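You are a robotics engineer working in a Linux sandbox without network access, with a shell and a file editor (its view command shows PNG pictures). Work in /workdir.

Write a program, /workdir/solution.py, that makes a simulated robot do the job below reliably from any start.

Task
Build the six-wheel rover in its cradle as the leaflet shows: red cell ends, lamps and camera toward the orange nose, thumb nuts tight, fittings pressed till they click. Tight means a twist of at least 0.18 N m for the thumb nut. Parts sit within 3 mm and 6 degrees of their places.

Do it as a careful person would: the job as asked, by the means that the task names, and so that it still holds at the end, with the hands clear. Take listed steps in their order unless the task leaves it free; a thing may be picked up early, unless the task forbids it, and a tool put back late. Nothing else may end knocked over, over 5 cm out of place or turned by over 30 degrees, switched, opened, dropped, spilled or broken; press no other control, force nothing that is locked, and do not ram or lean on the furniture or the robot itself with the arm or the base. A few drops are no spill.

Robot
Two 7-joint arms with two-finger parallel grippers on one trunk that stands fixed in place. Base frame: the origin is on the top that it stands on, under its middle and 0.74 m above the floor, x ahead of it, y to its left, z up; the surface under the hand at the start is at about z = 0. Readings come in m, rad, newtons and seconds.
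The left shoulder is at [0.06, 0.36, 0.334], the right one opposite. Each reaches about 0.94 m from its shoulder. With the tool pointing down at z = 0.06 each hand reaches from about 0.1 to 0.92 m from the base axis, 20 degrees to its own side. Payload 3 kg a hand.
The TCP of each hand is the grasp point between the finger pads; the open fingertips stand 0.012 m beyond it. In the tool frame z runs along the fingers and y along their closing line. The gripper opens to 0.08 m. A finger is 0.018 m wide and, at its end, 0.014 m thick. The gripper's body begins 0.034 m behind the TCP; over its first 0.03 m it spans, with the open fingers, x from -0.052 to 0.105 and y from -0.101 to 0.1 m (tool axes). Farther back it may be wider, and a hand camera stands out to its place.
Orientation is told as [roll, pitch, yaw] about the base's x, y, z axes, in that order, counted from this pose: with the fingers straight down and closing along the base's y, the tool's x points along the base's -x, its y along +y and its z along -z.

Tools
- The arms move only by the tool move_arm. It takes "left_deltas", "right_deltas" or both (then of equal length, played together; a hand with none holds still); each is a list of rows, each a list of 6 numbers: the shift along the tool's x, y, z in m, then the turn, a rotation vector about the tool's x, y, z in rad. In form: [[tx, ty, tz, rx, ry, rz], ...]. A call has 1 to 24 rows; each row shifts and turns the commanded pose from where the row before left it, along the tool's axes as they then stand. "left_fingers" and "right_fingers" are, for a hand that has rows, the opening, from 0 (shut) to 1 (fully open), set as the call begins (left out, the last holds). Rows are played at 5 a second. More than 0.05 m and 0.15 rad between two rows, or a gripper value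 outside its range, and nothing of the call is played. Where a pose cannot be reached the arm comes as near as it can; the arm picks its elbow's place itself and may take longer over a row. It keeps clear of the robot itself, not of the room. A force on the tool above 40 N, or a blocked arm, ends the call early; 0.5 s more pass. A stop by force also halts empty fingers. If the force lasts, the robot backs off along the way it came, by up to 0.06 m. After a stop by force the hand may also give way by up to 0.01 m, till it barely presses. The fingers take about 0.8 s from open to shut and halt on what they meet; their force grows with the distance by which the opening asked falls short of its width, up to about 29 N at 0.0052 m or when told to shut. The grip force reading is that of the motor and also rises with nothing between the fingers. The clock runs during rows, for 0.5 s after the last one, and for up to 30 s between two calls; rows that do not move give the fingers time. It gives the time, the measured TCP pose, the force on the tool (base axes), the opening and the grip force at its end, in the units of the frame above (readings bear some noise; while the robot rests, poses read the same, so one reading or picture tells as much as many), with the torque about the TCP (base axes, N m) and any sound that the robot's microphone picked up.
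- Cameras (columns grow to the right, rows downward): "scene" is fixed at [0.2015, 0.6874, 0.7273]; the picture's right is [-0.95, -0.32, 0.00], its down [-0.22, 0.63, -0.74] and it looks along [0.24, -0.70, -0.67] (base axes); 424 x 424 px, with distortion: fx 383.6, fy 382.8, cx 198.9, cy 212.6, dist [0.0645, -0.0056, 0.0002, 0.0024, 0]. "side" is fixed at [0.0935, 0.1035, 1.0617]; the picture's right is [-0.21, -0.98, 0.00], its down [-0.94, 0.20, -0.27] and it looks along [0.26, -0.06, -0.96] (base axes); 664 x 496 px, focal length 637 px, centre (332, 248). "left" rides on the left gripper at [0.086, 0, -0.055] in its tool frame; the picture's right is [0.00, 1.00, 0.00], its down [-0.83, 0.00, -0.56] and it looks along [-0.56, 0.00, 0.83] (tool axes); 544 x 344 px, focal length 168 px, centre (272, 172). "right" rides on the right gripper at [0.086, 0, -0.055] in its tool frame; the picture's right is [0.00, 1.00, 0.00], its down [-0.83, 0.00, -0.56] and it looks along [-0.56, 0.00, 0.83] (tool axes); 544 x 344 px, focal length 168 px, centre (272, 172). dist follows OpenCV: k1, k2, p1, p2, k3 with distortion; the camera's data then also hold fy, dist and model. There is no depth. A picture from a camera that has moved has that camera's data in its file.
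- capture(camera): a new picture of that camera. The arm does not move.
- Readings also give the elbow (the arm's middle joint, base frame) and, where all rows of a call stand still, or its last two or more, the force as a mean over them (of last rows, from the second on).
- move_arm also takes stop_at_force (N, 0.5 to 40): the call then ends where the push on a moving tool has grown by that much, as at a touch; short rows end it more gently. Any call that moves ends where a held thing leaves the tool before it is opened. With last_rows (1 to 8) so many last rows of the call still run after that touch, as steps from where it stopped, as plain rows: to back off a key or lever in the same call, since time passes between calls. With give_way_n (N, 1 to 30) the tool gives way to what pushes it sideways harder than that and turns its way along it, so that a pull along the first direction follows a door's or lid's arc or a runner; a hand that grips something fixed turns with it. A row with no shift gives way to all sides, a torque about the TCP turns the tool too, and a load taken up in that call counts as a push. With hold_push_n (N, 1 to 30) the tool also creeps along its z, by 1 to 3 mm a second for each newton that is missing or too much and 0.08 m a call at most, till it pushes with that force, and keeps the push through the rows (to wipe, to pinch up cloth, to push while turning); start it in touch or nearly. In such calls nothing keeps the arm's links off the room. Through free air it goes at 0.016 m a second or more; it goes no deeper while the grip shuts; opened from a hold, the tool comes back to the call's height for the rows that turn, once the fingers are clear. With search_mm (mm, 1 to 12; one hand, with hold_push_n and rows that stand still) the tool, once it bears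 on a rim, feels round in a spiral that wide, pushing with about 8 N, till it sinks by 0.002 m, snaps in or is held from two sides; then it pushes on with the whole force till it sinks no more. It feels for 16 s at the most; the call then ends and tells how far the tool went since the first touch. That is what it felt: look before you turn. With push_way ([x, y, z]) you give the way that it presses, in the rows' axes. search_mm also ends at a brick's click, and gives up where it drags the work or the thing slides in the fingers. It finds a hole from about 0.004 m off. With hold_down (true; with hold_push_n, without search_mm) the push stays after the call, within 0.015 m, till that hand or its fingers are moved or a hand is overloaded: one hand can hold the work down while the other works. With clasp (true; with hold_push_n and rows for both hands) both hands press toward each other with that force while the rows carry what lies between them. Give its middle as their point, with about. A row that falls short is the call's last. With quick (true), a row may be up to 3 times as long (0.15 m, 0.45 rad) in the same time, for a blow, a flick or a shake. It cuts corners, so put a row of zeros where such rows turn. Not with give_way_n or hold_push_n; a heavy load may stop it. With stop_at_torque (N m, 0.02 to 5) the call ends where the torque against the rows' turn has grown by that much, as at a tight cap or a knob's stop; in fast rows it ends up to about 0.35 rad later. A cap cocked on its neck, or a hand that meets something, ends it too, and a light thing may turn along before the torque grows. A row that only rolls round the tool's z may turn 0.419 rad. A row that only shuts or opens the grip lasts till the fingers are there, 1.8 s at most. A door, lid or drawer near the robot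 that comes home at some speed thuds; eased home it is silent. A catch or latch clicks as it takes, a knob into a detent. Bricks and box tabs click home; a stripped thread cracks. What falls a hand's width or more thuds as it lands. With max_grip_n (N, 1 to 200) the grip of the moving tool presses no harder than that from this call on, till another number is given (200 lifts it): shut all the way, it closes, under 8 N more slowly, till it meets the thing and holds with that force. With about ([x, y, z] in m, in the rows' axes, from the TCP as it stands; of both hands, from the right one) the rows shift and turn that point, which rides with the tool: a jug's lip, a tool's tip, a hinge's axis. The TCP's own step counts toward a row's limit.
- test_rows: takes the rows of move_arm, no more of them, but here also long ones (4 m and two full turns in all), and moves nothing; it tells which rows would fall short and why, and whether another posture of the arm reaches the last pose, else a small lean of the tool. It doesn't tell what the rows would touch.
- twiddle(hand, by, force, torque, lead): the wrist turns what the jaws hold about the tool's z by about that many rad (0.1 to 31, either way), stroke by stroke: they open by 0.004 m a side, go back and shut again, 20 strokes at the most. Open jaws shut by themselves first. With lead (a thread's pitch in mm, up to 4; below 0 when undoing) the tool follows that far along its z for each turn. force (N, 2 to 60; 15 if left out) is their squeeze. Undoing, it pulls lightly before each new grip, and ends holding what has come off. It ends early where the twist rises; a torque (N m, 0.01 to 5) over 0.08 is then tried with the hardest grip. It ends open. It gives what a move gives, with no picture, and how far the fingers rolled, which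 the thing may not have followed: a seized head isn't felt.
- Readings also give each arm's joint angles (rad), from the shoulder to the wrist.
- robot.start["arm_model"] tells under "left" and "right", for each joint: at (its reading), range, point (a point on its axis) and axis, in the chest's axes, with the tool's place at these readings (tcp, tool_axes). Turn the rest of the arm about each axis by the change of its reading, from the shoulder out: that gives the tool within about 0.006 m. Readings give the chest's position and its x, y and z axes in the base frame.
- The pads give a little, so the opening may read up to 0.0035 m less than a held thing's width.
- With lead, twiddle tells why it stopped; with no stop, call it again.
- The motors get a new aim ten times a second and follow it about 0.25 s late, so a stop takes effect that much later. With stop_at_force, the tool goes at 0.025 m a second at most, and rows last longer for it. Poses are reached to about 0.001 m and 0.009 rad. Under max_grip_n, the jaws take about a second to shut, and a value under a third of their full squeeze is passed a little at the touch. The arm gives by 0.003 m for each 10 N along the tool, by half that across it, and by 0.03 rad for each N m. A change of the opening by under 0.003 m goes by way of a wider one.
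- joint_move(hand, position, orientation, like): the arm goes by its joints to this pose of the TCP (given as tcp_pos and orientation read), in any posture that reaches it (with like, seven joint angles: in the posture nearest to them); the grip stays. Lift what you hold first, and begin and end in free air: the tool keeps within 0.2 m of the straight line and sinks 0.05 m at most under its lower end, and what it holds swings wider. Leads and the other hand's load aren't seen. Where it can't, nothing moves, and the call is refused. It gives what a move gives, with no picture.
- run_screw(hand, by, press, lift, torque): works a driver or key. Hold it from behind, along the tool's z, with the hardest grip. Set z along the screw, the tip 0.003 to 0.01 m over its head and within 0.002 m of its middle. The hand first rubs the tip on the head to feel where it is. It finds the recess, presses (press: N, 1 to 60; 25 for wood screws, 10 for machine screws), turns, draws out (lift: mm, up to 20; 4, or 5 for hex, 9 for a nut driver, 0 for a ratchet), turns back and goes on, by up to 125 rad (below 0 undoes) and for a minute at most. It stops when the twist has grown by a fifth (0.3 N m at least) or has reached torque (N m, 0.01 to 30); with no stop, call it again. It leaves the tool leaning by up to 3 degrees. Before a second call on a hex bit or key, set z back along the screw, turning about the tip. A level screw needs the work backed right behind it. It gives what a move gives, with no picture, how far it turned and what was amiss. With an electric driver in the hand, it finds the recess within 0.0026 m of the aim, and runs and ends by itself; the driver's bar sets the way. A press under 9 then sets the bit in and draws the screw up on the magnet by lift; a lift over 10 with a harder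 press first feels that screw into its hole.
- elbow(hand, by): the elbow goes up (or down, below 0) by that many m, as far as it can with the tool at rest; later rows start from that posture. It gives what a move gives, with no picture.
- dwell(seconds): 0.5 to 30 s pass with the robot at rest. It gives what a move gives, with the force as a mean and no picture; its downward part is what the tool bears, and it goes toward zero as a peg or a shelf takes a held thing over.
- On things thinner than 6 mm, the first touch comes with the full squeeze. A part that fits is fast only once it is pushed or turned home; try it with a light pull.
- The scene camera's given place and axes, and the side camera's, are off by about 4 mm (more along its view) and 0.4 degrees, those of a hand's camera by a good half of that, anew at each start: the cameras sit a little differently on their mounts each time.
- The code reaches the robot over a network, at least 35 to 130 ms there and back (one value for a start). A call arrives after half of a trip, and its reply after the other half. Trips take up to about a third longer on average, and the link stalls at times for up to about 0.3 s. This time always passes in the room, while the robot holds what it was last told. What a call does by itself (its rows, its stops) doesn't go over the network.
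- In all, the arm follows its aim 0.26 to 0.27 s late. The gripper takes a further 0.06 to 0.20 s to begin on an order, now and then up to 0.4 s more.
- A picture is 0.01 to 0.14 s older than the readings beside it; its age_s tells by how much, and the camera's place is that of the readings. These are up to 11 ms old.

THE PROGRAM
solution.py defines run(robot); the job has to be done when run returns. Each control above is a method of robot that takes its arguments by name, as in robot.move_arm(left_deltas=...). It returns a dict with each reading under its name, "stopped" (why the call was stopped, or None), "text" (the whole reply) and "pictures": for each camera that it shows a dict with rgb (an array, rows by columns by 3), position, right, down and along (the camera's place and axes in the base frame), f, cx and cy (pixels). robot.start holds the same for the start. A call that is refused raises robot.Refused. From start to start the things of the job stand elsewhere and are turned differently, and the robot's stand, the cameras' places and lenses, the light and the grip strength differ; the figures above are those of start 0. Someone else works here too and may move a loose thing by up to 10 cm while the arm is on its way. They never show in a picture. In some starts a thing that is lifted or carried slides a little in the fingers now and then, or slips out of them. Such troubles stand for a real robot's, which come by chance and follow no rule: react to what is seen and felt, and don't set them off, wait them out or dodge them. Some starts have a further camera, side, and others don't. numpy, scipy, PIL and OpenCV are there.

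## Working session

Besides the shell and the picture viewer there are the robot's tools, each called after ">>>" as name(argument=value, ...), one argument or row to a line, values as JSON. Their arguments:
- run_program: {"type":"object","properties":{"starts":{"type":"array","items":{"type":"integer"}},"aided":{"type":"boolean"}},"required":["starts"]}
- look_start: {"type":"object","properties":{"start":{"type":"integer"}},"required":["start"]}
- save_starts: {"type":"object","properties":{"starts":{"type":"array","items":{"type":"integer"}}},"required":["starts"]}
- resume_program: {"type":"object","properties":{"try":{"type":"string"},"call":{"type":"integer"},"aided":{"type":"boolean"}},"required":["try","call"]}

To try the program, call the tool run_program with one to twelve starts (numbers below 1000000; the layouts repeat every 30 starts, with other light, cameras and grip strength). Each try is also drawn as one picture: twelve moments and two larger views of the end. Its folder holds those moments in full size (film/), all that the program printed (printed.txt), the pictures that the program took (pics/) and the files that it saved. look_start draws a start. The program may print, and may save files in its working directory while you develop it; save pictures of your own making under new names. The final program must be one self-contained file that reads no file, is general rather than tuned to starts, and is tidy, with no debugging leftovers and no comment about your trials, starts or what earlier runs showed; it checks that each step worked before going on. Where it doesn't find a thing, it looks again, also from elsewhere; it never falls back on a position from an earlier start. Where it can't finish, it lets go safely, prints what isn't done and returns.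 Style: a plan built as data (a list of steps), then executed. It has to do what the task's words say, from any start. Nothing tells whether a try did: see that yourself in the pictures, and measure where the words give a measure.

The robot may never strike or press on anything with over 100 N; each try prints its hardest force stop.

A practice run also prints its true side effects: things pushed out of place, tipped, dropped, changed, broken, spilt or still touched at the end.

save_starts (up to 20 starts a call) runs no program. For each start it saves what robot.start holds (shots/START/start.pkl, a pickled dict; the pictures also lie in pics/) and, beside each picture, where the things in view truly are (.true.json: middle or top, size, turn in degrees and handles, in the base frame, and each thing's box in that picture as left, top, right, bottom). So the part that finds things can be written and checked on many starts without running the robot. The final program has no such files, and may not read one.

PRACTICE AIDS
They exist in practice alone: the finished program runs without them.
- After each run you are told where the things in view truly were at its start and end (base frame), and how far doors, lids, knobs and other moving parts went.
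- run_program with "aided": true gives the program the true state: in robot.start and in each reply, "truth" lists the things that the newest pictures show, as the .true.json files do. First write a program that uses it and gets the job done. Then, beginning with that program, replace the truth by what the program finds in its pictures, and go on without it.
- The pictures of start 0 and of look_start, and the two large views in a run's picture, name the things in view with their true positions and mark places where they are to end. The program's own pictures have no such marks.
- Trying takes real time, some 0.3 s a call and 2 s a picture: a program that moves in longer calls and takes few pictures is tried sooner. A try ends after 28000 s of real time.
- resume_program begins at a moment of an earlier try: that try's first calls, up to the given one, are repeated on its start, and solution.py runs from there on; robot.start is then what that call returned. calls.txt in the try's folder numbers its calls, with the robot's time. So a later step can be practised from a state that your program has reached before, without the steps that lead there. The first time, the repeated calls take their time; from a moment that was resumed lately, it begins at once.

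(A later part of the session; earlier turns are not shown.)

```bash
cd /workdir; cat src/s1_geometry.py src/s4_arm.py
```

```text
import contextlib
import functools
import itertools
from dataclasses import dataclass

import cv2
import numpy as np
from scipy import linalg, ndimage
from scipy.spatial.transform import Rotation

# ======================================================================================
# Geometry.  Lengths are in mm, angles in rad, poses are 4 x 4 matrices.
# ======================================================================================

X, Y, Z = np.eye(3)
DEG = np.pi / 180
TOOL_DOWN = np.diag([-1.0, 1.0, -1.0])


def unit(v):
    v = np.asarray(v, float)
    return v / np.maximum(np.linalg.norm(v, axis=-1, keepdims=True), 1e-12)


def rot(rotvec):
    return Rotation.from_rotvec(rotvec).as_matrix()


def rotvec(matrix):
    return Rotation.from_matrix(matrix).as_rotvec()


def pose(p=(0, 0, 0), r=np.eye(3)):
    p, r = np.asarray(p, float), np.asarray(r, float)
    out = np.zeros(np.broadcast_shapes(p.shape[:-1], r.shape[:-2]) + (4, 4))
    out[..., :3, :3], out[..., :3, 3], out[..., 3, 3] = r, p, 1
    return out


def inv(t):
    r = np.swapaxes(t[..., :3, :3], -1, -2)
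    return pose(-(r @ t[..., :3, 3:])[..., 0], r)


def apply(t, points):
    return points @ np.swapaxes(t[..., :3, :3], -1, -2) + (t[:3, 3] if t.ndim == 2 else t[..., None, :3, 3])


def shifted(t, by):
    return pose(by) @ t


def twist(x):
    """The small motion given by a shift x[:3] and a rotation vector x[3:]."""
    return pose(x[..., :3], rot(x[..., 3:]))


def untwist(t):
    return np.concatenate([t[..., :3, 3], rotvec(t[..., :3, :3])], -1)


def gap(a, b):
    """Distance and angle between two poses."""
    x = untwist(inv(a) @ b)
    return np.linalg.norm(x[..., :3], axis=-1), np.linalg.norm(x[..., 3:], axis=-1)


def between(a, b, fractions):
    """Poses on the straight way from a to b."""
    f = np.asarray(fractions, float)[:, None]
    turn = rotvec(a[:3, :3].T @ b[:3, :3])
    return pose(a[:3, 3] + f * (b[:3, 3] - a[:3, 3]), a[:3, :3] @ rot(f * turn))


def frame(z, y_hint):
    """Axes whose z is as given and whose y is as near to the hint as it can be."""
    z = unit(z)
    x = unit(np.cross(y_hint, z))
    return np.stack([x, np.cross(z, x), z], -1)


def sphere_points(n):
    k = np.arange(n) + 0.5
    z, a = 1 - 2 * k / n, k * np.pi * (3 - 5 ** 0.5)
    return np.stack([np.sqrt(1 - z * z) * np.cos(a), np.sqrt(1 - z * z) * np.sin(a), z], -1)


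def ring(angles):
    return np.stack([np.cos(angles), np.sin(angles), np.zeros_like(angles)], -1)


@dataclass
class Solid:
    """A box (size: half edges) or a cone about its z (size: lower radius, upper radius, half length)."""
    colour: str
    place: np.ndarray
    size: np.ndarray
    is_round: bool = False
    sharp: bool = True      # its outline is exact enough to measure by

    def planes(self):
        a, b, h = self.size
        if self.is_round:
            n = ring(np.arange(16) * np.pi / 8) + Z * (a - b) / (2 * h)
            d = np.r_[h, h, (a + b) / 2 / np.linalg.norm(n, axis=1)]
            n = np.r_[[Z, -Z], unit(n)]
        else:
            n, d = np.tile([Z, -Z, X, -X, Y, -Y], (3, 1)), np.tile([h, h, a, a, b, b], 3)
        n = n @ self.place[:3, :3].T
        return n, d + n @ self.place[:3, 3]

    def outline(self, eye, step):
        """Points and tangents on its edges, and on the contour seen from eye."""
        a, b, h = self.size
        lines, points, tangents = [], [], []
        if self.is_round:
            for r, z in ((a, -h), (b, h)):
                angles = np.linspace(0, 2 * np.pi, max(8, round(2 * np.pi * r / step)), endpoint=False)
                points.append(r * ring(angles) + z * Z)
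                tangents.append(ring(angles + np.pi / 2))
            e = apply(inv(self.place), eye)
            cos = ((a + b) / 2 + (b - a) / (2 * h) * e[2]) / max(np.hypot(e[0], e[1]), 1e-6)
            for u in ring(np.arctan2(e[1], e[0]) + np.array([-1, 1]) * np.arccos(np.clip(cos, -1, 1))):
                lines.append((a * u - h * Z, b * u + h * Z))
        else:
            corners = np.array(list(itertools.product((-a, a), (-b, b), (-h, h))))
            lines = [(corners[i], corners[i | bit]) for i in range(8) for bit in (1, 2, 4) if not i & bit]
        for p, q in lines:
            length = np.linalg.norm(q - p)
            n = int(np.clip(round(length / step), length > 1.3, 40))
            points.append(p + (np.arange(n)[:, None] + 0.5) / max(n, 1) * (q - p))
            tangents.append(np.tile(unit(q - p), (n, 1)))
        return apply(self.place, np.concatenate(points)), np.concatenate(tangents) @ self.place[:3, :3].T

    def surface(self, step):
        """Points on its faces with their normals and areas."""
        a, b, h = self.size
        out = []

        def cells(half):
            n = max(1, round(2 * half / step))
            return (np.arange(n) + 0.5) / n * 2 * half - half

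        if self.is_round:
            slant = np.hypot(h, (a - b) / 2)
            for f in cells(slant) / slant:
                r = (a + b) / 2 + (b - a) / 2 * f
                n = max(6, round(2 * np.pi * r / step))
                u = ring(np.arange(n) * 2 * np.pi / n + 7 * f)
                out.append((r * u + f * h * Z, unit(u + Z * (a - b) / (2 * h)),
                            np.full(n, 4 * np.pi * r * slant / n / len(cells(slant)))))
            for r, side in ((a, -1), (b, 1)):
                n = max(1, round(np.pi * r * r / step ** 2))
                k = np.arange(n)
                disc = ring(k * 2.39996) * (r * np.sqrt((k + 0.5 * (n > 1)) / n))[:, None]
                out.append((disc + side * h * Z, np.tile(side * Z, (n, 1)), np.full(n, np.pi * r * r / n)))
        else:
            for axis, side in itertools.product(range(3), (-1, 1)):
                spans = [[side * s] if i == axis else cells(s) for i, s in enumerate(self.size)]
                grid = np.array(list(itertools.product(*spans)))
                area = 4 * np.prod(self.size) / self.size[axis] / len(grid)
                out.append((grid, np.tile(side * np.eye(3)[axis], (len(grid), 1)), np.full(len(grid), area)))
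        p, n, area = (np.concatenate(column) for column in zip(*out))
        return apply(self.place, p), n @ self.place[:3, :3].T, area


def box(colour, xs, ys, zs, sharp=True):
    """A box between the given bounds; a single number stands for minus to plus that much."""
    bounds = np.array([np.sort(b) if np.ndim(b) else (-b, b) for b in (xs, ys, zs)], float)
    return Solid(colour, pose(bounds.mean(1)), np.diff(bounds)[:, 0] / 2, False, sharp)


def rod(colour, radius, span, at=(0, 0), axis=2, sharp=True):
    """A cylinder, or with two radii a cone, along an axis; at gives its two other coordinates."""
    axes = np.roll(np.eye(3), 2 - axis, axis=1)
    size = np.r_[np.broadcast_to(radius, 2), (span[1] - span[0]) / 2]
    return Solid(colour, pose(np.insert(np.array(at, float), axis, np.mean(span)), axes), size, True, sharp)


def moved(solids, t):
    return [Solid(s.colour, t @ s.place, s.size, s.is_round, s.sharp) for s in solids]


class Shape:
    """A rigid thing made of solids."""

    def __init__(self, solids):
        self.solids = solids
        self.normals, self.offsets = (np.array(c, np.float32) for c in zip(*(s.planes() for s in solids)))
        self.centres = np.array([s.place[:3, 3] for s in solids])
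        self.radii = np.array([np.hypot(max(s.size[:2]), s.size[2]) * 1.03 if s.is_round
                               else np.linalg.norm(s.size) for s in solids])
        signs = np.array(list(itertools.product((-1, 1), repeat=3)))
        halves = [np.r_[[max(s.size[:2]) * 1.03] * 2, s.size[2]] if s.is_round else s.size for s in solids]
        self.corners = np.array([apply(s.place, signs * half) for s, half in zip(solids, halves)])
        self.cache = {}

    def cast(self, origins, rays):
        """First hit of each unit ray: its distance (inf if none), the solid (-1) and the normal there."""
        origins = np.broadcast_to(origins, rays.shape)
        along = rays @ self.centres.T - (origins * rays).sum(1)[:, None]
        apart = ((origins ** 2).sum(1)[:, None] - 2 * origins @ self.centres.T + (self.centres ** 2).sum(1))
        ray, solid = np.nonzero((apart - along ** 2 < self.radii ** 2) & (along > -self.radii))
        normals = self.normals[solid]
        slope = np.einsum('nkj,nj->nk', normals, rays[ray].astype(np.float32))
        room = self.offsets[solid] - np.einsum('nkj,nj->nk', normals, origins[ray].astype(np.float32))
        t = room / np.where(np.abs(slope) < 1e-7, np.float32(1e-7), slope)
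        entering = slope <= -1e-7
        entries = np.where(entering, t, -np.inf)
        face, entry = entries.argmax(1), entries.max(1)
        hit = np.nonzero((entry > 0) & (entry < np.where(entering, np.inf, t).min(1)))[0]
        hit = hit[np.argsort(-entry[hit])]
        depth, index, normal = np.full(len(rays), np.inf), np.full(len(rays), -1), np.zeros(rays.shape)
        depth[ray[hit]], index[ray[hit]], normal[ray[hit]] = entry[hit], solid[hit], normals[hit, face[hit]]
        return depth, index, normal

    def depth_inside(self, points):
        """How deep each point lies in the shape; below 0 outside."""
        return np.max([(d - points @ n.T).min(1) for n, d in zip(self.normals, self.offsets)], 0)

    def outline(self, eye, step):
        parts = [(*s.outline(eye, step), i) for i, s in enumerate(self.solids) if s.sharp]
        return (np.concatenate([p for p, _, _ in parts]), np.concatenate([t for _, t, _ in parts]),
                np.concatenate([np.full(len(p), i) for p, _, i in parts]))

    def surface(self, step):
        """Outer surface samples: points, normals, areas and the solids they lie on."""
        if ('surface', step) not in self.cache:
            parts = [s.surface(step) for s in self.solids]
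            owner = np.concatenate([np.full(len(p[0]), i) for i, p in enumerate(parts)])
            p, n, area = (np.concatenate(column) for column in zip(*parts))
            outer = self.depth_inside(p + 0.05 * n) < 0
            self.cache['surface', step] = p[outer], n[outer], area[outer], owner[outer]
        return self.cache['surface', step]

    def cloud(self, step):
        """Points that cover its faces and edges, for keeping clear of it."""
        if ('cloud', step) not in self.cache:
            edges = np.concatenate([s.outline(1e3 * X, step)[0] for s in self.solids])
            points = np.r_[edges[self.depth_inside(edges) < 0.2], self.surface(step * 1.5)[0]]
            self.cache['cloud', step] = points
        return self.cache['cloud', step]
from s3_vision import *  # SECTION

# ======================================================================================
# The arms.
# ======================================================================================

ROW_SHIFT, ROW_TURN, ROWS_PER_CALL = 48.0, 0.145, 24
FULL_OPENING, WRIST_BEHIND = 80.0, 207.0
CAMERA_SEAT = 85.65, 0.0, -54.5
FINGER_POINTS = Shape(finger_solids(0)[:3]).cloud(3.5)
FINGER_POINTS, FINGER_SIDES = (np.r_[FINGER_POINTS, FINGER_POINTS * [1, -1, 1]], np.repeat([Y, -Y], len(FINGER_POINTS), 0))
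PALM_POINTS = Shape(palm_solids()).cloud(8)
PALM_POINTS = PALM_POINTS[(PALM_POINTS[:, 2] > -85) | (np.abs(PALM_POINTS[:, 1]) > 95)]


def finger_points(inner, outer, every=1):
    """Points on all that the fingers sweep between two openings (numbers, or one pair for each pose)."""
    inner, outer = (np.asarray(opening, float)[..., None] for opening in (inner, outer))
    points = FINGER_POINTS[::every]
    return points + np.where(np.abs(points[:, 1]) < 0.5, inner, outer)[..., None] / 2 * FINGER_SIDES[::every]


class Trouble(Exception):
    """A step did not go as it should."""


@contextlib.contextmanager
def noting_trouble():
    """For what the job can do without."""
    try:
        yield
    except Trouble as trouble:
        print('Going on without that:', trouble)


class Arm:
    """Kinematics of one arm in the robot's base frame, for many postures at once."""

    def __init__(self, model, chest):
        self.at = np.array(model['at'])
        self.low, self.high = np.array(model['range']).T
        self.points, self.axes = apply(chest, 1000 * np.array(model['point'])), unit(model['axis']) @ chest[:3, :3].T
        self.tool = chest @ pose(1000 * np.array(model['tcp']), rot(rotvec(np.array(model['tool_axes']).T)))
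        self.cross = np.array([np.cross(np.eye(3), a) for a in self.axes])

    def forward(self, joints):
        """A point on each joint's axis, the axes, and the tool's pose."""
        turn = (joints - self.at)[..., None, None]
        turns = np.eye(3) + np.sin(turn) * self.cross + (1 - np.cos(turn)) * (self.cross @ self.cross)
        r, t, points, axes = np.tile(np.eye(3), (len(joints), 1, 1)), 0, [], []
        for j in range(7):
            points.append(r @ self.points[j] + t)
            axes.append(r @ self.axes[j])
            r = r @ turns[:, j]
            t = points[-1] - r @ self.points[j]
        return np.stack(points, 1), np.stack(axes, 1), pose(t, r) @ self.tool

    def natural(self, tools):
        """Elbow-up postures to begin the search for these poses with."""
        wrist = tools[:, :3, 3] - WRIST_BEHIND * tools[:, :3, 2] - self.points[0]
        bearing = np.arctan2(wrist[:, 1], wrist[:, 0])
        upright = rot(np.cross(tools[:, :3, 2], -Z) / np.sinc(np.arccos(-tools[:, 2, 2].clip(-0.99, 1)) / np.pi)[:, None]) @ tools[:, :3, :3]
        side, middle = self.axes[0, 2], (self.low[6] + self.high[6]) / 2
        joints = np.tile([0, -0.2, 0, 2.1, 0, 1.2, 0], (len(tools), 1))
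        joints[:, 0] = side * bearing
        roll = side * (bearing - np.arctan2(-upright[:, 0, 1], upright[:, 1, 1]))
        joints[:, 6] = (roll - middle + np.pi) % (2 * np.pi) - np.pi + middle
        return joints.clip(self.low + 0.2, self.high - 0.2)

    def inverse(self, tools, joints=None, rounds=36):
        """Joint angles for the poses, and which of them are reached."""
        joints = self.natural(tools) if joints is None else np.array(np.broadcast_to(joints, (len(tools), 7)))
        low, high = self.low + 0.05, self.high - 0.05
        for k in range(rounds):
            points, axes, now = self.forward(joints)
            miss = np.c_[(tools - now)[:, :3, 3] / 1000, 0.3 * rotvec(tools[:, :3, :3] @ now[:, :3, :3].transpose(0, 2, 1))]
            jacobian = np.concatenate([np.cross(axes, now[:, None, :3, 3] - points) / 1000, 0.3 * axes], 2).transpose(0, 2, 1)
            room = np.minimum(joints - low, high - joints)
            ease = (0.1 * np.sign(low + high - 2 * joints) * (1 - room / 0.3).clip(0, 1)
                    - joints * [0, 0, 0.15, 0, 0.045, 0, 0]) * (k < rounds - 8)
            free = jacobian * (room / 0.15).clip(0.02, 1)[:, None]
            push = np.linalg.solve(free @ jacobian.transpose(0, 2, 1) + 2e-4 * np.eye(6), miss[..., None] - jacobian @ ease[..., None])
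            step = ease + (free.transpose(0, 2, 1) @ push)[..., 0]
            joints = (joints + step * np.minimum(1, 0.4 / np.abs(step).max(1).clip(1e-9))[:, None]).clip(low, high)
        return joints, np.linalg.norm(miss, axis=1) < 1e-3

    def room(self, joints):
        """How far the nearest joint is from the end of its range."""
        return np.minimum(joints - self.low, self.high - joints).min(-1)


class Hand:
    """One gripper with its arm and camera, moved in world coordinates."""

    def __init__(self, robot, name):
        start = robot.start
        self.robot, self.name = robot, name
        chest = pose(1000 * np.array(start['chest position']), np.array(start['chest axes']).T)
        self.arm = Arm(start['arm_model'][name], chest)
        self.base = pose()          # the robot's base frame in the world, as this arm reads it
        self.mount_error = pose()   # how the camera sits, against how it is said to
        self.load = self.held = None    # the part in the fingers, and its pose in the tool frame
        self.width = 0.0                # of that part between the pads
        self.clicks, self.slipped = 0, False
        self.note(start)
        camera = camera_pose(start['pictures'][name])
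        self.mount = pose(CAMERA_SEAT, (inv(self.reported) @ camera)[:3, :3])
        self.camera_bias = (camera - self.reported @ self.mount)[:3, 3]

    def note(self, reply):
        def reading(key):
            return np.array(reply[f'{self.name}_{key}'], float)

        self.reported = pose(1000 * reading('tcp_pos'), Rotation.from_euler('xyz', reading('orientation')).as_matrix() @ TOOL_DOWN)
        self.joints, self.opening = reading('joint angles'), 1000 * reading('opening')
        self.force = self.base[:3, :3] @ reading('ft_force')
        self.torque = self.base[:3, :3] @ reading('wrist_torque')
        self.stopped, self.text = reply.get('stopped'), reply['text']
        self.clicks += 'snap' in self.text or 'click' in self.text
        self.slipped |= 'left the tool' in (self.stopped or '')

    @property
    def pose(self):
        return self.base @ self.reported

    def grips(self, width):
        """Whether the shut fingers have something of that width between them."""
        return not self.slipped and max(width - 5, 0.3 * width) < self.opening < width + 3

    def points(self):
        """Points on the hand and on what it holds, in the tool frame."""
        load = [apply(self.held, self.load.shape.cloud(5))] if self.load else []
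        return np.concatenate([finger_points(self.opening, self.opening), PALM_POINTS] + load)

    def look(self):
        return View(self, self.robot.capture(camera=self.name)['pictures'][self.name])

    def reach(self, tools, joints=None):
        return self.arm.inverse(inv(self.base) @ tools, joints)

    def rows(self, waypoints, step=ROW_SHIFT):
        poses = [self.pose]
        for goal in waypoints:
            shift, turn = gap(poses[-1], goal)
            n = int(np.ceil(max(shift / step, turn / ROW_TURN, 1e-6)))
            poses += list(between(poses[-1], goal, np.arange(1, n + 1) / n))
        poses = np.array(poses)
        return (untwist(inv(poses[:-1]) @ poses[1:]) / [1000, 1000, 1000, 1, 1, 1]).tolist() if len(poses) > 1 else []

    def move(self, waypoints=(), opening=None, still=0, step=ROW_SHIFT, **options):
        """Goes through the poses, then stands for so many rows.  Returns whether nothing stopped it."""
        rows = self.rows(waypoints, step) + [[0.0] * 6] * still
        if opening is not None:
            options[f'{self.name}_fingers'] = float(np.clip(opening / FULL_OPENING, 0, 1))
        for k in range(0, len(rows), ROWS_PER_CALL):
            self.note(self.robot.move_arm(**{f'{self.name}_deltas': rows[k:k + ROWS_PER_CALL]}, **options))
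            if self.stopped:
                return False
        return True

    def set_fingers(self, opening):
        self.move(opening=opening, still=1)
        self.slipped = False

    def push_down(self, force, **options):
        return self.move(still=5, hold_push_n=force, push_way=(-self.pose[2, :3]).tolist(), **options)

    def twiddle(self, **options):
        self.note(self.robot.twiddle(hand=self.name, **options))

    def swing(self, joints):
        """Goes by the joints; for free air only."""
        goal = self.arm.forward(joints[None])[2][0]
        self.note(self.robot.joint_move(hand=self.name, position=(goal[:3, 3] / 1000).tolist(), like=joints.tolist(),
                                        orientation=Rotation.from_matrix(goal[:3, :3] @ TOOL_DOWN).as_euler('xyz').tolist()))
```

```bash
cd /workdir; cat src/s5_room.py src/s6_motion.py
```

```text
from s4_arm import *  # SECTION

# ======================================================================================
# Keeping clear of things.
# ======================================================================================

LIMB_RADIUS, PALM_RADIUS = 75.0, 118.0
CRUISING_HEIGHT, LEAST_PLAY = 75.0, 1.3
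STEADY = 3.0    # how far a centre of mass may seem to overhang before the thing is taken to tip


class Relief:
    """The height of the highest thing over each cell of the table."""
    CORNER, SIZE = np.array([-750, -480]), np.array([1500, 980])

    def __init__(self, heights=None, cell=1):
        self.heights, self.cell = np.zeros(self.SIZE, np.float32) if heights is None else heights, cell

    def with_bodies(self, bodies):
        heights = self.heights.copy()
        for body in bodies:
            normals = body.shape.normals @ body.place[:3, :3].T
            offsets = body.shape.offsets + normals @ (body.place[:3, 3] - np.r_[self.CORNER, 0])
            corners = apply(body.place, body.shape.corners)[..., :2] - self.CORNER
            for solid, planes, corner in zip(body.shape.solids, np.dstack([normals, offsets]).astype(np.float32), corners):
                (i0, j0), (i1, j1) = np.array([corner.min(0), corner.max(0) + 1]).clip(0, self.SIZE).astype(int)
                xs, ys = np.arange(i0, i1, dtype=np.float32)[:, None] + 0.5, np.arange(j0, j1, dtype=np.float32) + 0.5
                top, bottom = np.inf, -np.inf
                for a, b, c, d in planes[:None if solid.is_round else 6]:
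                    z = (d - a * xs - b * ys) / (c if abs(c) > 1e-4 else 1e-4)
                    top, bottom = (np.minimum(top, z), bottom) if c >= -1e-4 else (top, np.maximum(bottom, z))
                np.maximum(heights[i0:i1, j0:j1], np.where(top > bottom, top, 0), out=heights[i0:i1, j0:j1])
        return Relief(heights)

    def grown(self, aside, up):
        """With everything made wider and higher by so many mm; narrower if aside is below 0."""
        change = cv2.dilate if aside > 0 else cv2.erode
        return Relief(change(self.heights, np.ones((2 * abs(aside) + 1,) * 2, np.uint8)) + np.float32(up))

    def for_balls(self, radius, cell=10):
        """How low the middle of a ball may come."""
        coarse = self.grown(cell // 2, 0).heights[cell // 2::cell, cell // 2::cell]
        reach = cell * np.arange(-int(radius // cell), int(radius // cell) + 1)
        cap = radius ** 2 - reach[:, None] ** 2 - reach ** 2
        return Relief(ndimage.grey_dilation(coarse, footprint=cap > 0, structure=np.sqrt(cap.clip(0)), mode='nearest'), cell)

    def at(self, points):
        i, j = (((points[..., k] - self.CORNER[k]) / self.cell).astype(np.intp) for k in range(2))
        return self.heights[i.clip(0, self.heights.shape[0] - 1), j.clip(0, self.heights.shape[1] - 1)]

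    def clearance(self, poses, points):
        """For each pose, how far the lowest of the points that ride on it stays above the relief."""
        out = [np.zeros(0)]
        for k in range(0, len(poses), 200):
            placed = apply(poses[k:k + 200], points if points.ndim == 2 else points[k:k + 200])
            out.append((placed[..., 2] - self.at(placed)).min(-1))
        return np.concatenate(out)

    def lowered(self, poses, points):
        """The poses, raised or lowered till the points touch the relief."""
        return pose(-self.clearance(poses, points)[:, None] * Z) @ poses

    def toppled(self, poses, points, balance):
        """The poses, tipped a little way as a thing with this centre of mass would, and lowered."""
        ways = ring(np.arange(8) * np.pi / 4)
        placed, centres = apply(poses, points), poses[:, :3, :3] @ balance + poses[:, :3, 3]
        gaps, arms = (placed[..., 2] - self.at(placed)).astype(np.float32), (placed - centres[:, None]).astype(np.float32)
        tips = np.zeros((len(poses), 3))
        for angle in (0.16, 0.12, 0.08, 0.05, 0.03, 0.015):
            steps = np.r_[[np.zeros(3)], angle * ways]
            drops = (steps + (1 - np.cos(angle)) * Z * steps.any(1)[:, None]).astype(np.float32) @ arms.transpose(0, 2, 1)
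            best = ((drops - gaps[:, None]).max(2) + STEADY * np.linalg.norm(steps, axis=1)).argmin(1)
            gaps, tips = gaps - drops[np.arange(len(poses)), best], tips + steps[best]
            arms = arms @ rot(np.cross(Z, steps)).astype(np.float32).transpose(0, 2, 1)[best]
        return self.lowered(pose(centres, rot(np.cross(Z, tips))) @ pose(-centres) @ poses, points)


class Room:
    """The free space that a relief leaves to the robot."""

    def __init__(self, relief, robot_bodies):
        self.limbs = relief.for_balls(LIMB_RADIUS)
        self.wide = relief.grown(14, 14)
        self.aloft = Relief(self.wide.heights.clip(CRUISING_HEIGHT))
        relief = relief.with_bodies(robot_bodies)
        self.tight, self.easy = relief.grown(1, 0.8), relief.grown(4, 2.5)

    def limb_clearance(self, hand, joints):
        """How far the arm stays from the things on the table, the wall and the shelf on it."""
        points, _, tools = hand.arm.forward(joints)
        forearm = [points[:, 3] + f * (points[:, 4] - points[:, 3]) for f in (0, 0.3, 0.55, 0.8, 1)]
        wrist = [tools[:, :3, 3] - back * tools[:, :3, 2] for back in (WRIST_BEHIND, WRIST_BEHIND + 40, 70)]
        balls = apply(hand.base, np.stack(forearm + wrist, 1))
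        _, y, z = np.moveaxis(balls, -1, 0)
        to_shelf = np.hypot((SHELF_FRONT - y).clip(0), np.maximum(SHELF_FOOT - z, z - SHELF_TOP).clip(0))
        behind = np.minimum(to_shelf, WALL - y) - np.r_[[LIMB_RADIUS] * 7, PALM_RADIUS]
        return np.minimum((z - self.limbs.at(balls))[:, :-1].min(1), behind.min(1))

    def hand_cost(self, tools, widths):
        """How cramped the hand is at these poses and on its way there, with the fingers about things of these
        widths; infinite where it would touch something."""
        def fingers(relief, chosen, play, back=0, every=1):
            points = finger_points(widths[chosen], widths[chosen] + 2 * play, every)
            return relief.clearance(tools[chosen] @ pose(-back * Z), points)

        cost = np.full(len(tools), np.inf)
        for left in np.array_split(np.arange(len(tools)), len(tools) // 400 + 1):
            for back, every in ((0, 11), (0, 1), (22, 3), (45, 3)):
                left = left[fingers(self.tight, left, LEAST_PLAY, back, every) > 0]
                left = left[self.tight.clearance(tools[left] @ pose(-back * Z), PALM_POINTS[::every]) > 0]
            cost[left] = (0.3 * (-fingers(self.easy, left, 3) / 6).clip(0, 1) + 0.6 * (fingers(self.tight, left, 2.5) < 0)
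                          + 0.3 * (-self.wide.clearance(tools[left], PALM_POINTS) / 20).clip(0, 1)
                          + 0.9 * (-self.easy.clearance(tools[left], PALM_POINTS) / 2).clip(0, 1))
        return cost

    def play(self, tool, width):
        """How far each finger may stand off a thing of this width."""
        for play in (9, 7, 5.5, 4, 3, 2):
            points = finger_points(width, min(width + 2.4 * play, FULL_OPENING))
            if self.tight.clearance(tool @ pose(-np.outer((0, 11, 22, 45), Z)), points).min() > 0:
                return play
        return LEAST_PLAY
from s5_room import *  # SECTION

# ======================================================================================
# Getting about.
# ======================================================================================

SIGHT_LINE = unit([0, -0.2, 1])     # in the camera's frame: well clear of the fingers
CAREFUL_STEP, GUARD = 20.0, 8.0     # near things: a row's length, and the force that ends a move
DETOURS = sorted(((0, -back, up) for back in (0, 70, 150) for up in (15, 40, 80, 130, 200)), key=np.linalg.norm)


def tool_pose(p, yaw=0.0, pitch=0.0):
    """A tool that points down with its camera toward the robot, then pitched and turned by so many degrees."""
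    return pose(p, rot(Z * (90 + yaw) * DEG) @ rot(Y * pitch * DEG) @ TOOL_DOWN)


class Mover:
    """Takes the hands through the free air, one at a time while the other waits aside."""

    def __init__(self, robot, hands, scene):
        self.robot, self.hands, self.scene = robot, hands, scene
        self.parked, self.barred = set(), []

    def park(self, hand):
        if hand not in self.parked:
            side = np.sign(hand.arm.points[0, 1])
            self.travel(hand, hand.base @ pose((200, 660 * side, 380), rot(side * Z) @ TOOL_DOWN), alone=False)
            self.parked.add(hand)

    def travel(self, hand, goal, joints=None, alone=True):
        """Takes the hand to the goal, over all that stands between."""
        if alone:
            for other in self.hands:
                if other is not hand:
                    self.park(other)
        room, points = self.scene.room(), hand.points()
        if joints is None:
            joints = hand.reach(goal[None])[0][0]
        direct = (gap(hand.pose, goal)[0] < 130 and np.abs(joints - hand.joints).max() < 0.5
                  and room.easy.clearance(between(hand.pose, goal, np.linspace(0, 1, 14)), points).min() > 0)
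        if not direct:
            start, end = (shifted(t, Z * max(0, 3 - room.aloft.clearance(t[None], points)[0])) for t in (hand.pose, goal))
            if gap(start, hand.pose)[0] > 2:
                self.glide(hand, start)
            for via in self.route(hand, room, points, hand.joints, hand.reach(end[None], joints)[0][0]):
                self.swing(hand, via, goal)
        self.parked.discard(hand)
        if gap(hand.pose, goal)[0] > 4:
            near = room.wide.clearance(goal[None], points)[0] < 0
            self.glide(hand, goal, **{'stop_at_force': GUARD} if near else {'step': CAREFUL_STEP})

    def glide(self, hand, goal, **options):
        """A short straight move that has to arrive."""
        if not hand.move([goal], **options):
            raise Trouble(f'the {hand.name} hand was stopped: {hand.stopped}')
        if np.any(np.array(gap(hand.pose, goal)) > (4, 0.04)):
            self.barred.append((hand, goal))
            raise Trouble(f'the {hand.name} hand fell short of its goal')

    def swing(self, hand, joints, goal, halvings=2):
        try:
            hand.swing(joints)
        except self.robot.Refused as refusal:
            if not halvings:
                self.barred.append((hand, goal))
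                raise Trouble(f'the {hand.name} arm cannot get there: {refusal}') from None
            self.swing(hand, (hand.joints + joints) / 2, goal, halvings - 1)
            self.swing(hand, joints, goal, halvings - 1)
        self.parked.discard(hand)
        if hand.stopped:
            raise Trouble(f'the {hand.name} hand was stopped: {hand.stopped}')

    def route(self, hand, room, points, first, last, depth=3):
        """Postures to pass through so that neither the hand, its load nor the arm comes near anything."""
        def lack(a, b):
            path = np.linspace(a, b, 25)
            over_things = room.aloft.clearance(hand.base @ hand.arm.forward(path)[2], points)
            spare = np.array([over_things, room.limb_clearance(hand, path)])
            allowed = np.linspace(spare[:, 0].clip(-12, 0) * (a is first), spare[:, -1].clip(-12, 0) * (b is last), 25).T
            return (allowed - 6 - spare).max(0)[1:-1]

        lacks = lack(first, last)
        if lacks.max() <= 0:
            return [last]
        worst = first + np.clip((lacks.argmax() + 1) / 24, 0.25, 0.75) * (last - first)
        vias, reached = hand.reach(pose(DETOURS) @ hand.base @ hand.arm.forward(worst[None])[2], worst)
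        if not depth or not reached.any():
            raise Trouble(f'there is no free way for the {hand.name} hand')
        tried = []
        for via in vias[reached]:
            tried.append(max(lack(first, via).max(), lack(via, last).max()))
            if tried[-1] <= 0:
                return [via, last]
        via = vias[reached][np.argmin(tried)]
        return self.route(hand, room, points, first, via, depth - 1) + self.route(hand, room, points, via, last, depth - 1)

    def posture_cost(self, hand, room, tools):
        """How awkward each pose is for the arm (infinite if it cannot take it), and the joint angles for it."""
        cost, joints = np.full(len(tools), np.inf), np.zeros((len(tools), 7))
        local = inv(hand.base) @ tools
        stretch = np.linalg.norm(local[:, :3, 3] - WRIST_BEHIND * local[:, :3, 2] - hand.arm.points[0], axis=1)
        near = np.nonzero((stretch > 240) & (stretch < 810))[0]
        if len(near):
            joints[near], reached = hand.reach(tools[near])
            near = near[reached & (room.limb_clearance(hand, joints[near]) > 0)]
            cost[near] = 0.8 * (1 - hand.arm.room(joints[near]) / 0.35).clip(0) ** 2 + self.crowding(hand, local[near])
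        for barred_hand, barred in self.barred:
            if barred_hand is hand:
                shift, turn = gap(barred, tools)
                cost += 3 * np.exp(-(shift / 90) ** 2 - (turn / 0.4) ** 2)
        return cost, joints

    def crowding(self, hand, tools):
        """A cost for hand poses (base frame) that come close to the arms' feet, the pole between them or the
        shoulder of the arm that waits."""
        balls = apply(tools, np.array([[0, 0, 0], [0, 0, -70], [0, 70, -70], [0, -70, -70], [86, 0, -55], [0, 0, -140], [0, 0, -210.0]]))
        radii = np.array([20, 62, 45, 45, 30, 55, 62])
        columns = [(each.arm.points[0, :2], 100) for each in self.hands] + [(np.zeros(2), 65)]
        spares = [np.linalg.norm(balls[..., :2] - at, axis=2) - radii - r for at, r in columns]
        waiting_shoulder = (hand.arm.points[0] + (62, 0, 0)) * (1, -0.91, 1)
        spares.append(np.linalg.norm(balls - waiting_shoulder, axis=2) - radii - 78)
        return 0.5 * (1 - np.min(spares, (0, 2)) / 20).clip(0) ** 2

    def look_at(self, point, distance, hands, subject=None, seen_from=(), slant=0.0):
        """A picture of the point from about that distance and slant, from another side than those given."""
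        for _ in range(3):
            hand, tool, joints = self.vantage(point, distance, hands, subject, seen_from, slant)
            with noting_trouble():
                self.travel(hand, tool, joints)
                return hand.look()
        raise Trouble('no camera gets to look there')

    def vantage(self, point, distance, hands, subject, seen_from, slant):
        ways = np.array([tool_pose((0, 0, 0), yaw, pitch) for yaw in range(0, 360, 30) for pitch in (-40, -20, 0, 23, 45)])
        options = []
        for hand in hands:
            room, cameras = self.scene.room(), ways @ hand.mount
            sights = np.tile(cameras[:, :3, :3] @ SIGHT_LINE, (2, 1))
            lengths = np.repeat([distance, 1.35 * distance], len(ways))
            tools = pose(point - lengths[:, None] * sights - np.tile(cameras[:, :3, 3], (2, 1))) @ np.tile(ways, (2, 1, 1))
            cost, joints = self.posture_cost(hand, room, tools)
            cost[room.wide.clearance(tools, hand.points()) < 0] = np.inf
            on_the_way = point - np.linspace(12, distance, 40)[:, None, None] * sights
            cost += 1.5 * (on_the_way[..., 2] < self.scene.room(subject).tight.at(on_the_way)).any(0)
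            cost += 0.4 * (lengths > distance) + 1.5 * (np.arccos(-sights[:, 2].clip(-1, 1)) - slant * DEG) ** 2
            cost += 0.12 * np.abs(joints - hand.joints).max(1) + 0.3 * (hand in self.parked)
            for eye in seen_from:
                cost += 1.5 * np.exp(-(np.linalg.norm(sights - unit(point - eye), axis=1) / 0.5) ** 2)
            options += [(c, hand, t, q) for c, t, q in zip(cost, tools, joints) if np.isfinite(c)]
        if not options:
            raise Trouble('no camera can be brought to look there')
        return min(options, key=lambda option: option[0])[1:]
```

```bash
cd /workdir; cat src/s2_models.py src/s7_kinds.py
```

```text
from s1_geometry import *  # SECTION

# ======================================================================================
# What the things look like.  The world frame is the cradle's: origin on the table under
# the middle of the chassis, x toward the nose, z up.  A part's own frame has its origin
# in the middle of its foot and, once the part is built in, its x toward the nose.
# ======================================================================================

MAT_TOP, PLATE_TOP, BLOCK_TOP, DECK_FOOT, DECK_TOP = 10.0, 36.0, 48.0, 63.0, 67.0
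WALL, SHELF_FRONT, SHELF_FOOT, SHELF_TOP = 438.0, 357.0, 360.0, 490.0
BOTH = (1, -1)


def pegs(colour, spots, z):
    return [s for at in spots for s in (rod(colour, 2.45, (z, z + 7), at), rod(colour, (2.45, 1.5), (z + 7, z + 9), at))]


def holes(spots, z=0.0, radius=3.0):
    return [rod('black', radius, (z - 0.08, z + 0.08), at) for at in spots]


def chassis_solids():
    z = PLATE_TOP
    solids = [box('teal', 104.7, 49.9, (z - 5.5, z))]
    for side, colour in ((1, 'blue'), (-1, 'yellow')):
        solids += pegs(colour, [(x + 9 * e, 36 * side) for x in (-70, 0, 70) for e in BOTH], z)
    for e, colour in ((1, 'orange'), (-1, 'teal')):
        solids += [box(colour, (104.7 * e, 139.8 * e), 24.8, (z - 5.5, BLOCK_TOP)),
                   rod('teal', 7, (z, DECK_FOOT), (96 * e, 0)),
                   rod('steel', 3, (DECK_FOOT, z + 41), (96 * e, 0)),
                   rod('steel', (3, 2), (z + 41, z + 44), (96 * e, 0), sharp=False)]
        solids += pegs(colour, [(128 * e, 14), (128 * e, -14)], BLOCK_TOP)
        solids += [box('teal', (92.2 * e, 99.8 * e), (34.2 * f, 41.8 * f), (z, DECK_FOOT)) for f in BOTH]
        for x in (18 * e, 62 * e):
            solids += [box('black', (x - 2.5, x + 2.5), 12.2, (z, z + 4), sharp=False)]
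            solids += [box('black', (x - 2.5, x + 2.5), (9.5 * f, 12.2 * f), (z, z + 8.3)) for f in BOTH]
    for x, colour in ((74.3, 'red'), (-5.6, 'red'), (5.6, 'steel'), (-74.3, 'steel')):
        solids += [box(colour, (x - 0.6, x + 0.6), 6, (z, z + 15), sharp=False)]
    return solids


def cradle_solids():
    solids = [box('wood', 139.8, 47.9, (MAT_TOP, PLATE_TOP - 5.5))]
    return solids + [box('wood', (32.1 * e, 37.9 * e), (50.6 * f, 56.4 * f), (MAT_TOP, PLATE_TOP))
                     for e in BOTH for f in BOTH]


def ground_solids():
    return [box('table', 645, (-500, WALL), (-30, 0), sharp=False),
            box('grey', 379.5, (-124.6, 189), (0, MAT_TOP), sharp=False)]


def furniture_solids():
    """The rails, battens and pins on the mat, the leaflet on its stand behind it, the bin and the cloth at its ends."""
    solids = [box('wood', (175.2 * e, 374.8 * e), (-37.8, -12.2), (MAT_TOP, 26.5)) for e in BOTH]
    solids += [box('wood', (65 * e, 75 * e), (110, 180), (MAT_TOP, 18), sharp=False) for e in BOTH]
    solids += [box('wood', (x - 4, x + 4), (y - 2, y + 2), (MAT_TOP, 15), sharp=False)
               for x in (-337, -293, -242, -198) for y in (54.5, 74)]
    solids += moved([box('paper', 210, (0, 297), (-3, 0))], pose((0, 208.8, 7.6), rot(60 * DEG * X)))
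    solids += [box('stand', 205, (215, WALL), (0, 8), sharp=False), box('bin', (-642, -402), (-115, 195), (0, 91), sharp=False),
               box('cloth', (450, 630), (-35, 210), (0, 2), sharp=False)]
    return solids


def robot_solids(shoulders):
    """The feet of the arms and the pole between them, in the robot's base frame."""
    solids = [rod('robot', 50, (0, 700), sharp=False)]
    for x, y, z in shoulders:
        solids += [box('robot', (x - 154, x + 30), (y - 95, y + 95), (0, 60), sharp=False),
                   rod('robot', 74, (0, 140), (x, y), sharp=False), rod('robot', 62, (140, z + 60), (x, y), sharp=False)]
    return solids


def wheel_solids(colour):
    return [box(colour, 16.8, 12.8, (0, 23.8)), box('white', 9, 7.1, (23.8, 23.9)),
            rod('black', 28.4, (17, 35), (0, 11.3), 1), rod('mint', 17.8, (35, 36.3), (0, 11.3), 1),
            rod('black', 4, (12.8, 17), (0, 11.3), 1, sharp=False)] + holes([(9, 0), (-9, 0)])


def cell_solids():
    return [rod('green', 9, (-32, 20), (0, 9), 0), rod('red', 8.9, (20, 32), (0, 9), 0)]


def bumper_solids():
    return [box('black', 8.8, 27.8, (0, 15.8)), box('red', 6, 25, (15.8, 16))]


def lamp_solids():
    return ([box('cream', 8.85, 27.85, (0, 17.7))] + holes([(0, 14), (0, -14)])
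            + [s for y in (-17, 0, 17) for s in (rod('steel', 3.5, (8.85, 11.2), (y, 9.7), 0, sharp=False),
                                                 rod('yellow', 4.7, (11.2, 12.9), (y, 9.7), 0))])


def deck_solids():
    return ([box('cream', 112, 47, (0, 4)), box('orange', 29.6, 11.7, (4, 25.7)),
             rod('cream', 14.4, (4, 11.2), (60, -27)), rod('cream', 12.2, (11.2, 11.25), (60, -27)),
             box('orange', (16, 27), (-35.5, -26), (4, 4.05), sharp=False)]
            + holes([(96, 0), (-96, 0)], 4, 3.4) + pegs('orange', [(14, 0), (-14, 0)], 25.7)
            + pegs('cream', [(56, 28), (68, 28), (-63.5, 27), (-64, -30)], 4))


def nut_solids():
    return [rod('orange', 12.1, (0, 13.8))] + holes([(0, 0)], 13.8) + holes([(0, 0)])


def canister_solids():
    return [rod('steel', 11.6, (0, 26)), rod('red', 12.3, (26, 32.5))]


def panel_solids():
    return [box('black', 22.7, 11.5, (0, 10.5)), box('white', 37.6, 27.7, (10.5, 17.5)), box('navy', 35, 25.2, (17.5, 17.6))]


def mast_solids():
    return ([box('cream', 11.9, 8.9, (0, 11)), box('cream', 5.7, 5.7, (11, 78)), box('cream', 10.9, 7.9, (78, 81))]
            + pegs('cream', [(6, 0), (-6, 0)], 81) + holes([(6, 0), (-6, 0)]))


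def whip_solids():
    return [rod('black', 9, (0, 17.5)), rod('black', 2, (17.5, 70)), rod('red', 3.4, (70, 77), sharp=False)]


def dish_solids():
    return [rod('white', 9.8, (0, 20)), rod('white', 4.5, (20, 25), sharp=False),
            rod('white', (9, 21), (25, 33), sharp=False), rod('white', 21.2, (33, 35.3)),
            rod('white', 1.5, (35.3, 43), sharp=False), rod('white', 3, (43, 45), sharp=False)] + holes([(0, 0)])


def camera_solids():
    return ([box('teal', 11.9, 20.9, (0, 21.6))] + holes([(6, 0), (-6, 0)])
            + [s for f in BOTH for s in (rod('cream', 7.2, (11.9, 16), (10.5 * f, 12), 0),
                                         rod('black', 4.8, (16, 16.1), (10.5 * f, 12), 0))])


def finger_solids(opening):
    """Both fingers in the tool frame."""
    h = opening / 2
    return [box('hand', half, (h * e, (h + thick) * e), zs) for e in BOTH
            for half, thick, zs in ((9, 14.5, (-5, 12)), (9.5, 21, (-16, -5)), (10.5, 26.5, (-36, -16)))]


def palm_solids():
    """The gripper's body with the camera, in the tool frame."""
    return [box('hand', 21, 101, (-50, -34)), box('hand', 32, 103, (-110, -50)), box('hand', (-52, -30), 17, (-90, -42)),
            box('hand', (68, 105), 18, (-78, -38)), box('hand', (30, 90), 15, (-110, -58))]
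from s6_motion import *  # SECTION

# ======================================================================================
# The parts, and the leaflet's steps.
# ======================================================================================

# How each colour shows beside a mat of (120, 120, 120), and how much its brightness, strength and hue vary.
PALETTE = {
    'grey': ((120, 120, 120), 0.19, 0.028, 0.013),
    'table': ((198, 165, 121), 0.18, 0.04, 0.013),
    'wood': ((198, 160, 109), 0.25, 0.06, 0.015),
    'teal': ((62, 96, 98), 0.27, 0.11, 0.025),
    'orange': ((197, 102, 62), 0.35, 0.15, 0.035),
    'cream': ((225, 208, 178), 0.27, 0.027, 0.012),
    'white': ((198, 191, 181), 0.28, 0.035, 0.012),
    'black': ((45, 44, 43), 0.36, 0.06, 0.025),
    'blue': ((62, 96, 148), 0.28, 0.12, 0.03),
    'navy': ((68, 74, 104), 0.3, 0.12, 0.025),
    'yellow': ((179, 134, 53), 0.4, 0.18, 0.035),
    'red': ((190, 63, 57), 0.3, 0.2, 0.04),
    'green': ((95, 147, 75), 0.3, 0.1, 0.045),
    'mint': ((104, 117, 107), 0.33, 0.035, 0.04),
}
COLOURS = list(PALETTE)
DIRECTIONS = sphere_points(200)
CUBE_TURNS = Rotation.create_group('O').as_matrix()


def colour_numbers(solids):
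    """Each solid's place in the palette; the one after the last stands for any colour."""
    return np.array([COLOURS.index(s.colour) if s.colour in PALETTE else len(COLOURS) for s in solids], np.uint8)


def up_to_z(up):
    """A rotation that turns this direction of a thing straight up."""
    return frame(up, Y if abs(unit(up)[1]) < 0.9 else X).T


def turns_about(point, rotations):
    return pose(point - rotations @ point, rotations)


@dataclass
class Pinch:
    """A way to hold a part: the line along which the fingers close, through each of some points."""
    axis: np.ndarray
    points: list
    cost: float = 0.0
    fitting_cost: float = 0.0   # what comes on top if the part is to be pushed home in this hold


@dataclass(eq=False)
class Kind:
    name: str
    solids: list
    rests: list                 # what may point up when it lies on a table; the usual way first
    pinches: list
    symmetry: tuple = (Z, 1)    # it is the same after any of so many turns about this axis
    fastening: str = 'click'
    top: float = None           # the height at which a fingertip can press it home
    rarity: float = 0.05        # how much better the pictures have to match before it is taken to have tumbled
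    axle: np.ndarray = None     # a point on the line along y about which most of it is round
    balance: tuple = None       # its centre of mass, if that is not its middle
    reversible: bool = False    # either end may be up

    def __post_init__(self):
        self.shape, self.rests = Shape(self.solids), unit(self.rests)
        self.cloud = self.shape.cloud(4)
        self.middle = (self.cloud.min(0) + self.cloud.max(0)).round(1) / 2
        self.radius = np.linalg.norm(self.cloud - self.middle, axis=1).max()
        outermost = self.cloud[np.unique((self.cloud @ DIRECTIONS.T).argmax(0))]
        self.feet = np.r_[outermost, self.cloud[::np.clip(len(self.cloud) // 120, 1, 5)]]
        self.balance = self.middle if self.balance is None else np.array(self.balance, float)
        axis, count = self.symmetry
        self.turns = turns_about(self.middle, rot(np.arange(count)[:, None] * axis * 2 * np.pi / count))
        if self.reversible:
            self.turns = np.r_[self.turns, self.turns @ turns_about(self.middle, rot(np.pi * X))]
        self.look_alikes = turns_about(self.middle, CUBE_TURNS)
        if self.axle is not None:
            self.look_alikes = np.r_[self.look_alikes, turns_about(self.axle, rot(np.arange(1, 16)[:, None] * Y * np.pi / 8))]

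    def samples(self):
        """Points on its surface, their colours, and the area that each shows in each of DIRECTIONS."""
        points, normals, areas, owners = self.shape.surface(1.5 + self.radius / 50)
        pick = np.searchsorted(np.cumsum(areas), (np.arange(260) + 0.5) / 260 * areas.sum())
        points, normals = points[pick], normals[pick]
        shown = (DIRECTIONS @ normals.T).clip(0) * areas.sum() / 260
        for row, direction in zip(shown, DIRECTIONS):
            row *= self.shape.cast(points + 0.3 * normals, np.tile(direction, (260, 1)))[1] < 0
        return points.astype(np.float32), colour_numbers(self.solids)[owners[pick]], shown.astype(np.float32)

    def shares(self):
        """How much of it shows in each colour."""
        _, colours, shown = self.samples
        areas = np.bincount(colours, shown[DIRECTIONS @ self.rests[0] > -0.2].sum(0), len(COLOURS) + 1)[:-1]
        return areas / areas.sum()

    def marker(self):
        """The middle of what shows in a colour of its own."""
        points, colours, _ = self.samples
        return points[colours < len(COLOURS)].mean(0)

    def flips(self):
        """Turns after which it has much the same outline, though it is not the same."""
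        found = [pose()]
        for turn in turns_about(self.balance, CUBE_TURNS):
            alike = np.mean(self.shape.depth_inside(apply(turn, self.samples[0])) > -2) > 0.87
            if alike and all(self.apart(other, turn)[1] > 0.5 for other in found):
                found.append(turn)
        return found[1:]

    def oddness(self, poses):
        return self.rarity * (poses[..., 2, :3] @ self.rests[0] < 0.75)

    def apart(self, a, b):
        """Distance of the middles, and the least angle, between two poses of it."""
        axis, count = self.symmetry
        shift = np.linalg.norm(a[:3, :3] @ self.middle + a[:3, 3] - b[:3, :3] @ self.middle - b[:3, 3])
        if count > 2:
            cos = (a[:3, :3] @ axis) @ (b[:3, :3] @ axis)
            return shift, np.arccos(np.clip(abs(cos) if self.reversible else cos, -1, 1))
        return shift, gap(a @ self.turns, b)[1].min()


@dataclass(eq=False)
class Part(Body):
    kind: Kind = None
    step: 'Step' = None     # by which it has been built in

    @property
    def middle(self):
        return apply(self.place, self.kind.middle)


def wheel_kind(colour):
    rolls = np.arange(8) * np.pi / 4
    upright = np.c_[np.sin(rolls), np.zeros(8), np.cos(rolls)]
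    leaning = [(0, 0.497, 0.868), (0, 0.47, -0.883), (0.932, 0.363, 0), (-0.932, 0.363, 0)]
    tread = [(28 * x, 26, 11.3 + 28 * z) for x, _, z in upright]
    pinches = [Pinch(X, [(0, 0, 14), (0, -6, 14), (0, -11, 14), (0, 4, 14)]), Pinch(Y, tread, 0.1, 0.3), Pinch(Z, [(0, -2, 12), (10, -2, 12), (-10, -2, 12)], 0.1, np.inf)]
    pinches += [Pinch(axis, [(0, 26, 11.3)], 0.25, 0.4) for axis in upright[:4]]
    return Kind(f'{colour} wheel', wheel_solids(colour), [*upright, *leaning, -Y, Y], pinches, top=23.8, rarity=0, axle=11.3 * Z, balance=(0, 24, 11.3))


SIDES = [Z, X, -X, -Z, Y, -Y]
CELL = Kind('cell', cell_solids(), [Z], [Pinch(Y, [(0, 0, 9), (6, 0, 9), (-6, 0, 9)]), Pinch(Y, [(20, 0, 9), (-20, 0, 9)], 0.3, np.inf),
                                         Pinch(X, [(0, 0, 9), (0, 0, 13)], 0.4, np.inf)], (X, 24), top=18, rarity=0)
BLUE_WHEEL, YELLOW_WHEEL = wheel_kind('blue'), wheel_kind('yellow')
BUMPER = Kind('bumper', bumper_solids(), SIDES[:4], [Pinch(X, [(0, 0, 9), (0, 0, 13)]), Pinch(Y, [(0, 0, 9), (0, 0, 13)], 0.05),
                                                     Pinch(X, [(0, 17, 9), (0, -17, 9), (0, 17, 13), (0, -17, 13)], 0.2, np.inf),
                                                     Pinch(Y, [(4, 0, 12), (-4, 0, 12)], 0.3, np.inf), Pinch(Z, [(0, 0, 8)], 0.2, np.inf)], (Z, 2), top=16)
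LAMP_BAR = Kind('lamp bar', lamp_solids(), SIDES[:4], [Pinch(Y, [(0, 0, 10), (0, 0, 14)]), Pinch(X, [(0, 0, 10), (0, 8.5, 10), (0, -8.5, 10)], 0.3),
                                                       Pinch(Y, [(4, 0, 13), (-4, 0, 13)], 0.3, np.inf), Pinch(Z, [(0, 0, 9)], 0.2, np.inf)], top=17.7, balance=(0, 0, 8.85))
DECK = Kind('deck', deck_solids(), [Z], [Pinch(Y, [(0, 0, 18)]), Pinch(X, [(0, 0, 18)], 0.1)], fastening='set', balance=(0, 0, 6))
NUT = Kind('thumb nut', nut_solids(), [Z, X], [Pinch(Y, [(0, 0, 7), (0, 0, 11.3)])], (Z, 24), fastening='screw', reversible=True)
CANISTER = Kind('canister', canister_solids(), [Z, X, -Z], [Pinch(Y, [(0, 0, 25), (0, 0, 17)])], (Z, 24), fastening='set')
PANEL = Kind('solar panel', panel_solids(), [Z, -Z], [Pinch(Y, [(0, 0, 14)]), Pinch(Y, [(22, 0, 14), (-22, 0, 14)], 0.3, np.inf),
                                                      Pinch(X, [(0, 0, 14)], 0.6)], (Z, 2), top=17.6)
MAST = Kind('mast', mast_solids(), [Z, X, -X, Y, -Y], [Pinch(axis, [(0, 0, 68), (0, 0, 55), (0, 0, 35)]) for axis in (X, Y)], (Z, 2))
WHIP = Kind('whip', whip_solids(), [Z, X], [Pinch(Y, [(0, 0, 11)]), Pinch(Y, [(0, 0, 60)], 0.3, 0.3)], (Z, 24), balance=(0, 0, 15))
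DISH = Kind('dish', dish_solids(), [Z, (0.946, 0, 0.326), (0.42, 0, -0.91)], [Pinch(Y, [(0, 0, 33)]), Pinch(Y, [(0, 0, 11)], 0.1)], (Z, 24))
CAMERA = Kind('camera', camera_solids(), SIDES, [Pinch(Y, [(0, 0, 12)]), Pinch(X, [(0, 0, 12)], 0.3),
                                                 Pinch(Z, [(0, 0, 11)], 0.2, np.inf)], top=21.6, balance=(0, 0, 10.8))

# The box's contents, in the order in which they are looked for: large and plain things first.
CONTENTS = ([DECK] + [BLUE_WHEEL] * 3 + [YELLOW_WHEEL] * 3 + [CELL] * 2
            + [PANEL, CAMERA, NUT, NUT, DISH, LAMP_BAR, MAST, BUMPER, CANISTER, WHIP])


@dataclass(eq=False)
class Step:
    """A part of this kind goes to its seat on the chassis, or on a part that is built in before it."""
    leaflet: int
    kind: Kind
    at: tuple
    on: Kind = None
    turn: float = 0.0

    @property
    def seat(self):
        return pose(self.at, rot(Z * self.turn * DEG))

    def __str__(self):
        return f'step {self.leaflet}, {self.kind.name} at x = {self.at[0]:.0f} mm'


PLAN = [
    Step(2, CELL, (40, 0, PLATE_TOP + 4)),
    Step(2, CELL, (-40, 0, PLATE_TOP + 4)),
    *(Step(3, BLUE_WHEEL, (x, 36, PLATE_TOP)) for x in (70, -70, 0)),
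    *(Step(4, YELLOW_WHEEL, (x, -36, PLATE_TOP), turn=180) for x in (70, -70, 0)),
    Step(5, BUMPER, (-128, 0, BLOCK_TOP)),
    Step(5, LAMP_BAR, (128, 0, BLOCK_TOP)),
    Step(6, DECK, (0, 0, DECK_FOOT)),
    Step(7, NUT, (96, 0, 4), on=DECK),
    Step(7, NUT, (-96, 0, 4), on=DECK),
    Step(8, CANISTER, (60, -27, 4), on=DECK),
    Step(8, PANEL, (0, 0, 25.7), on=DECK),
    Step(9, DISH, (-63.5, 27, 4), on=DECK),
    Step(9, WHIP, (-64, -30, 4), on=DECK),
    Step(9, MAST, (62, 28, 4), on=DECK),
    Step(10, CAMERA, (0, 0, 81), on=MAST),
]
```

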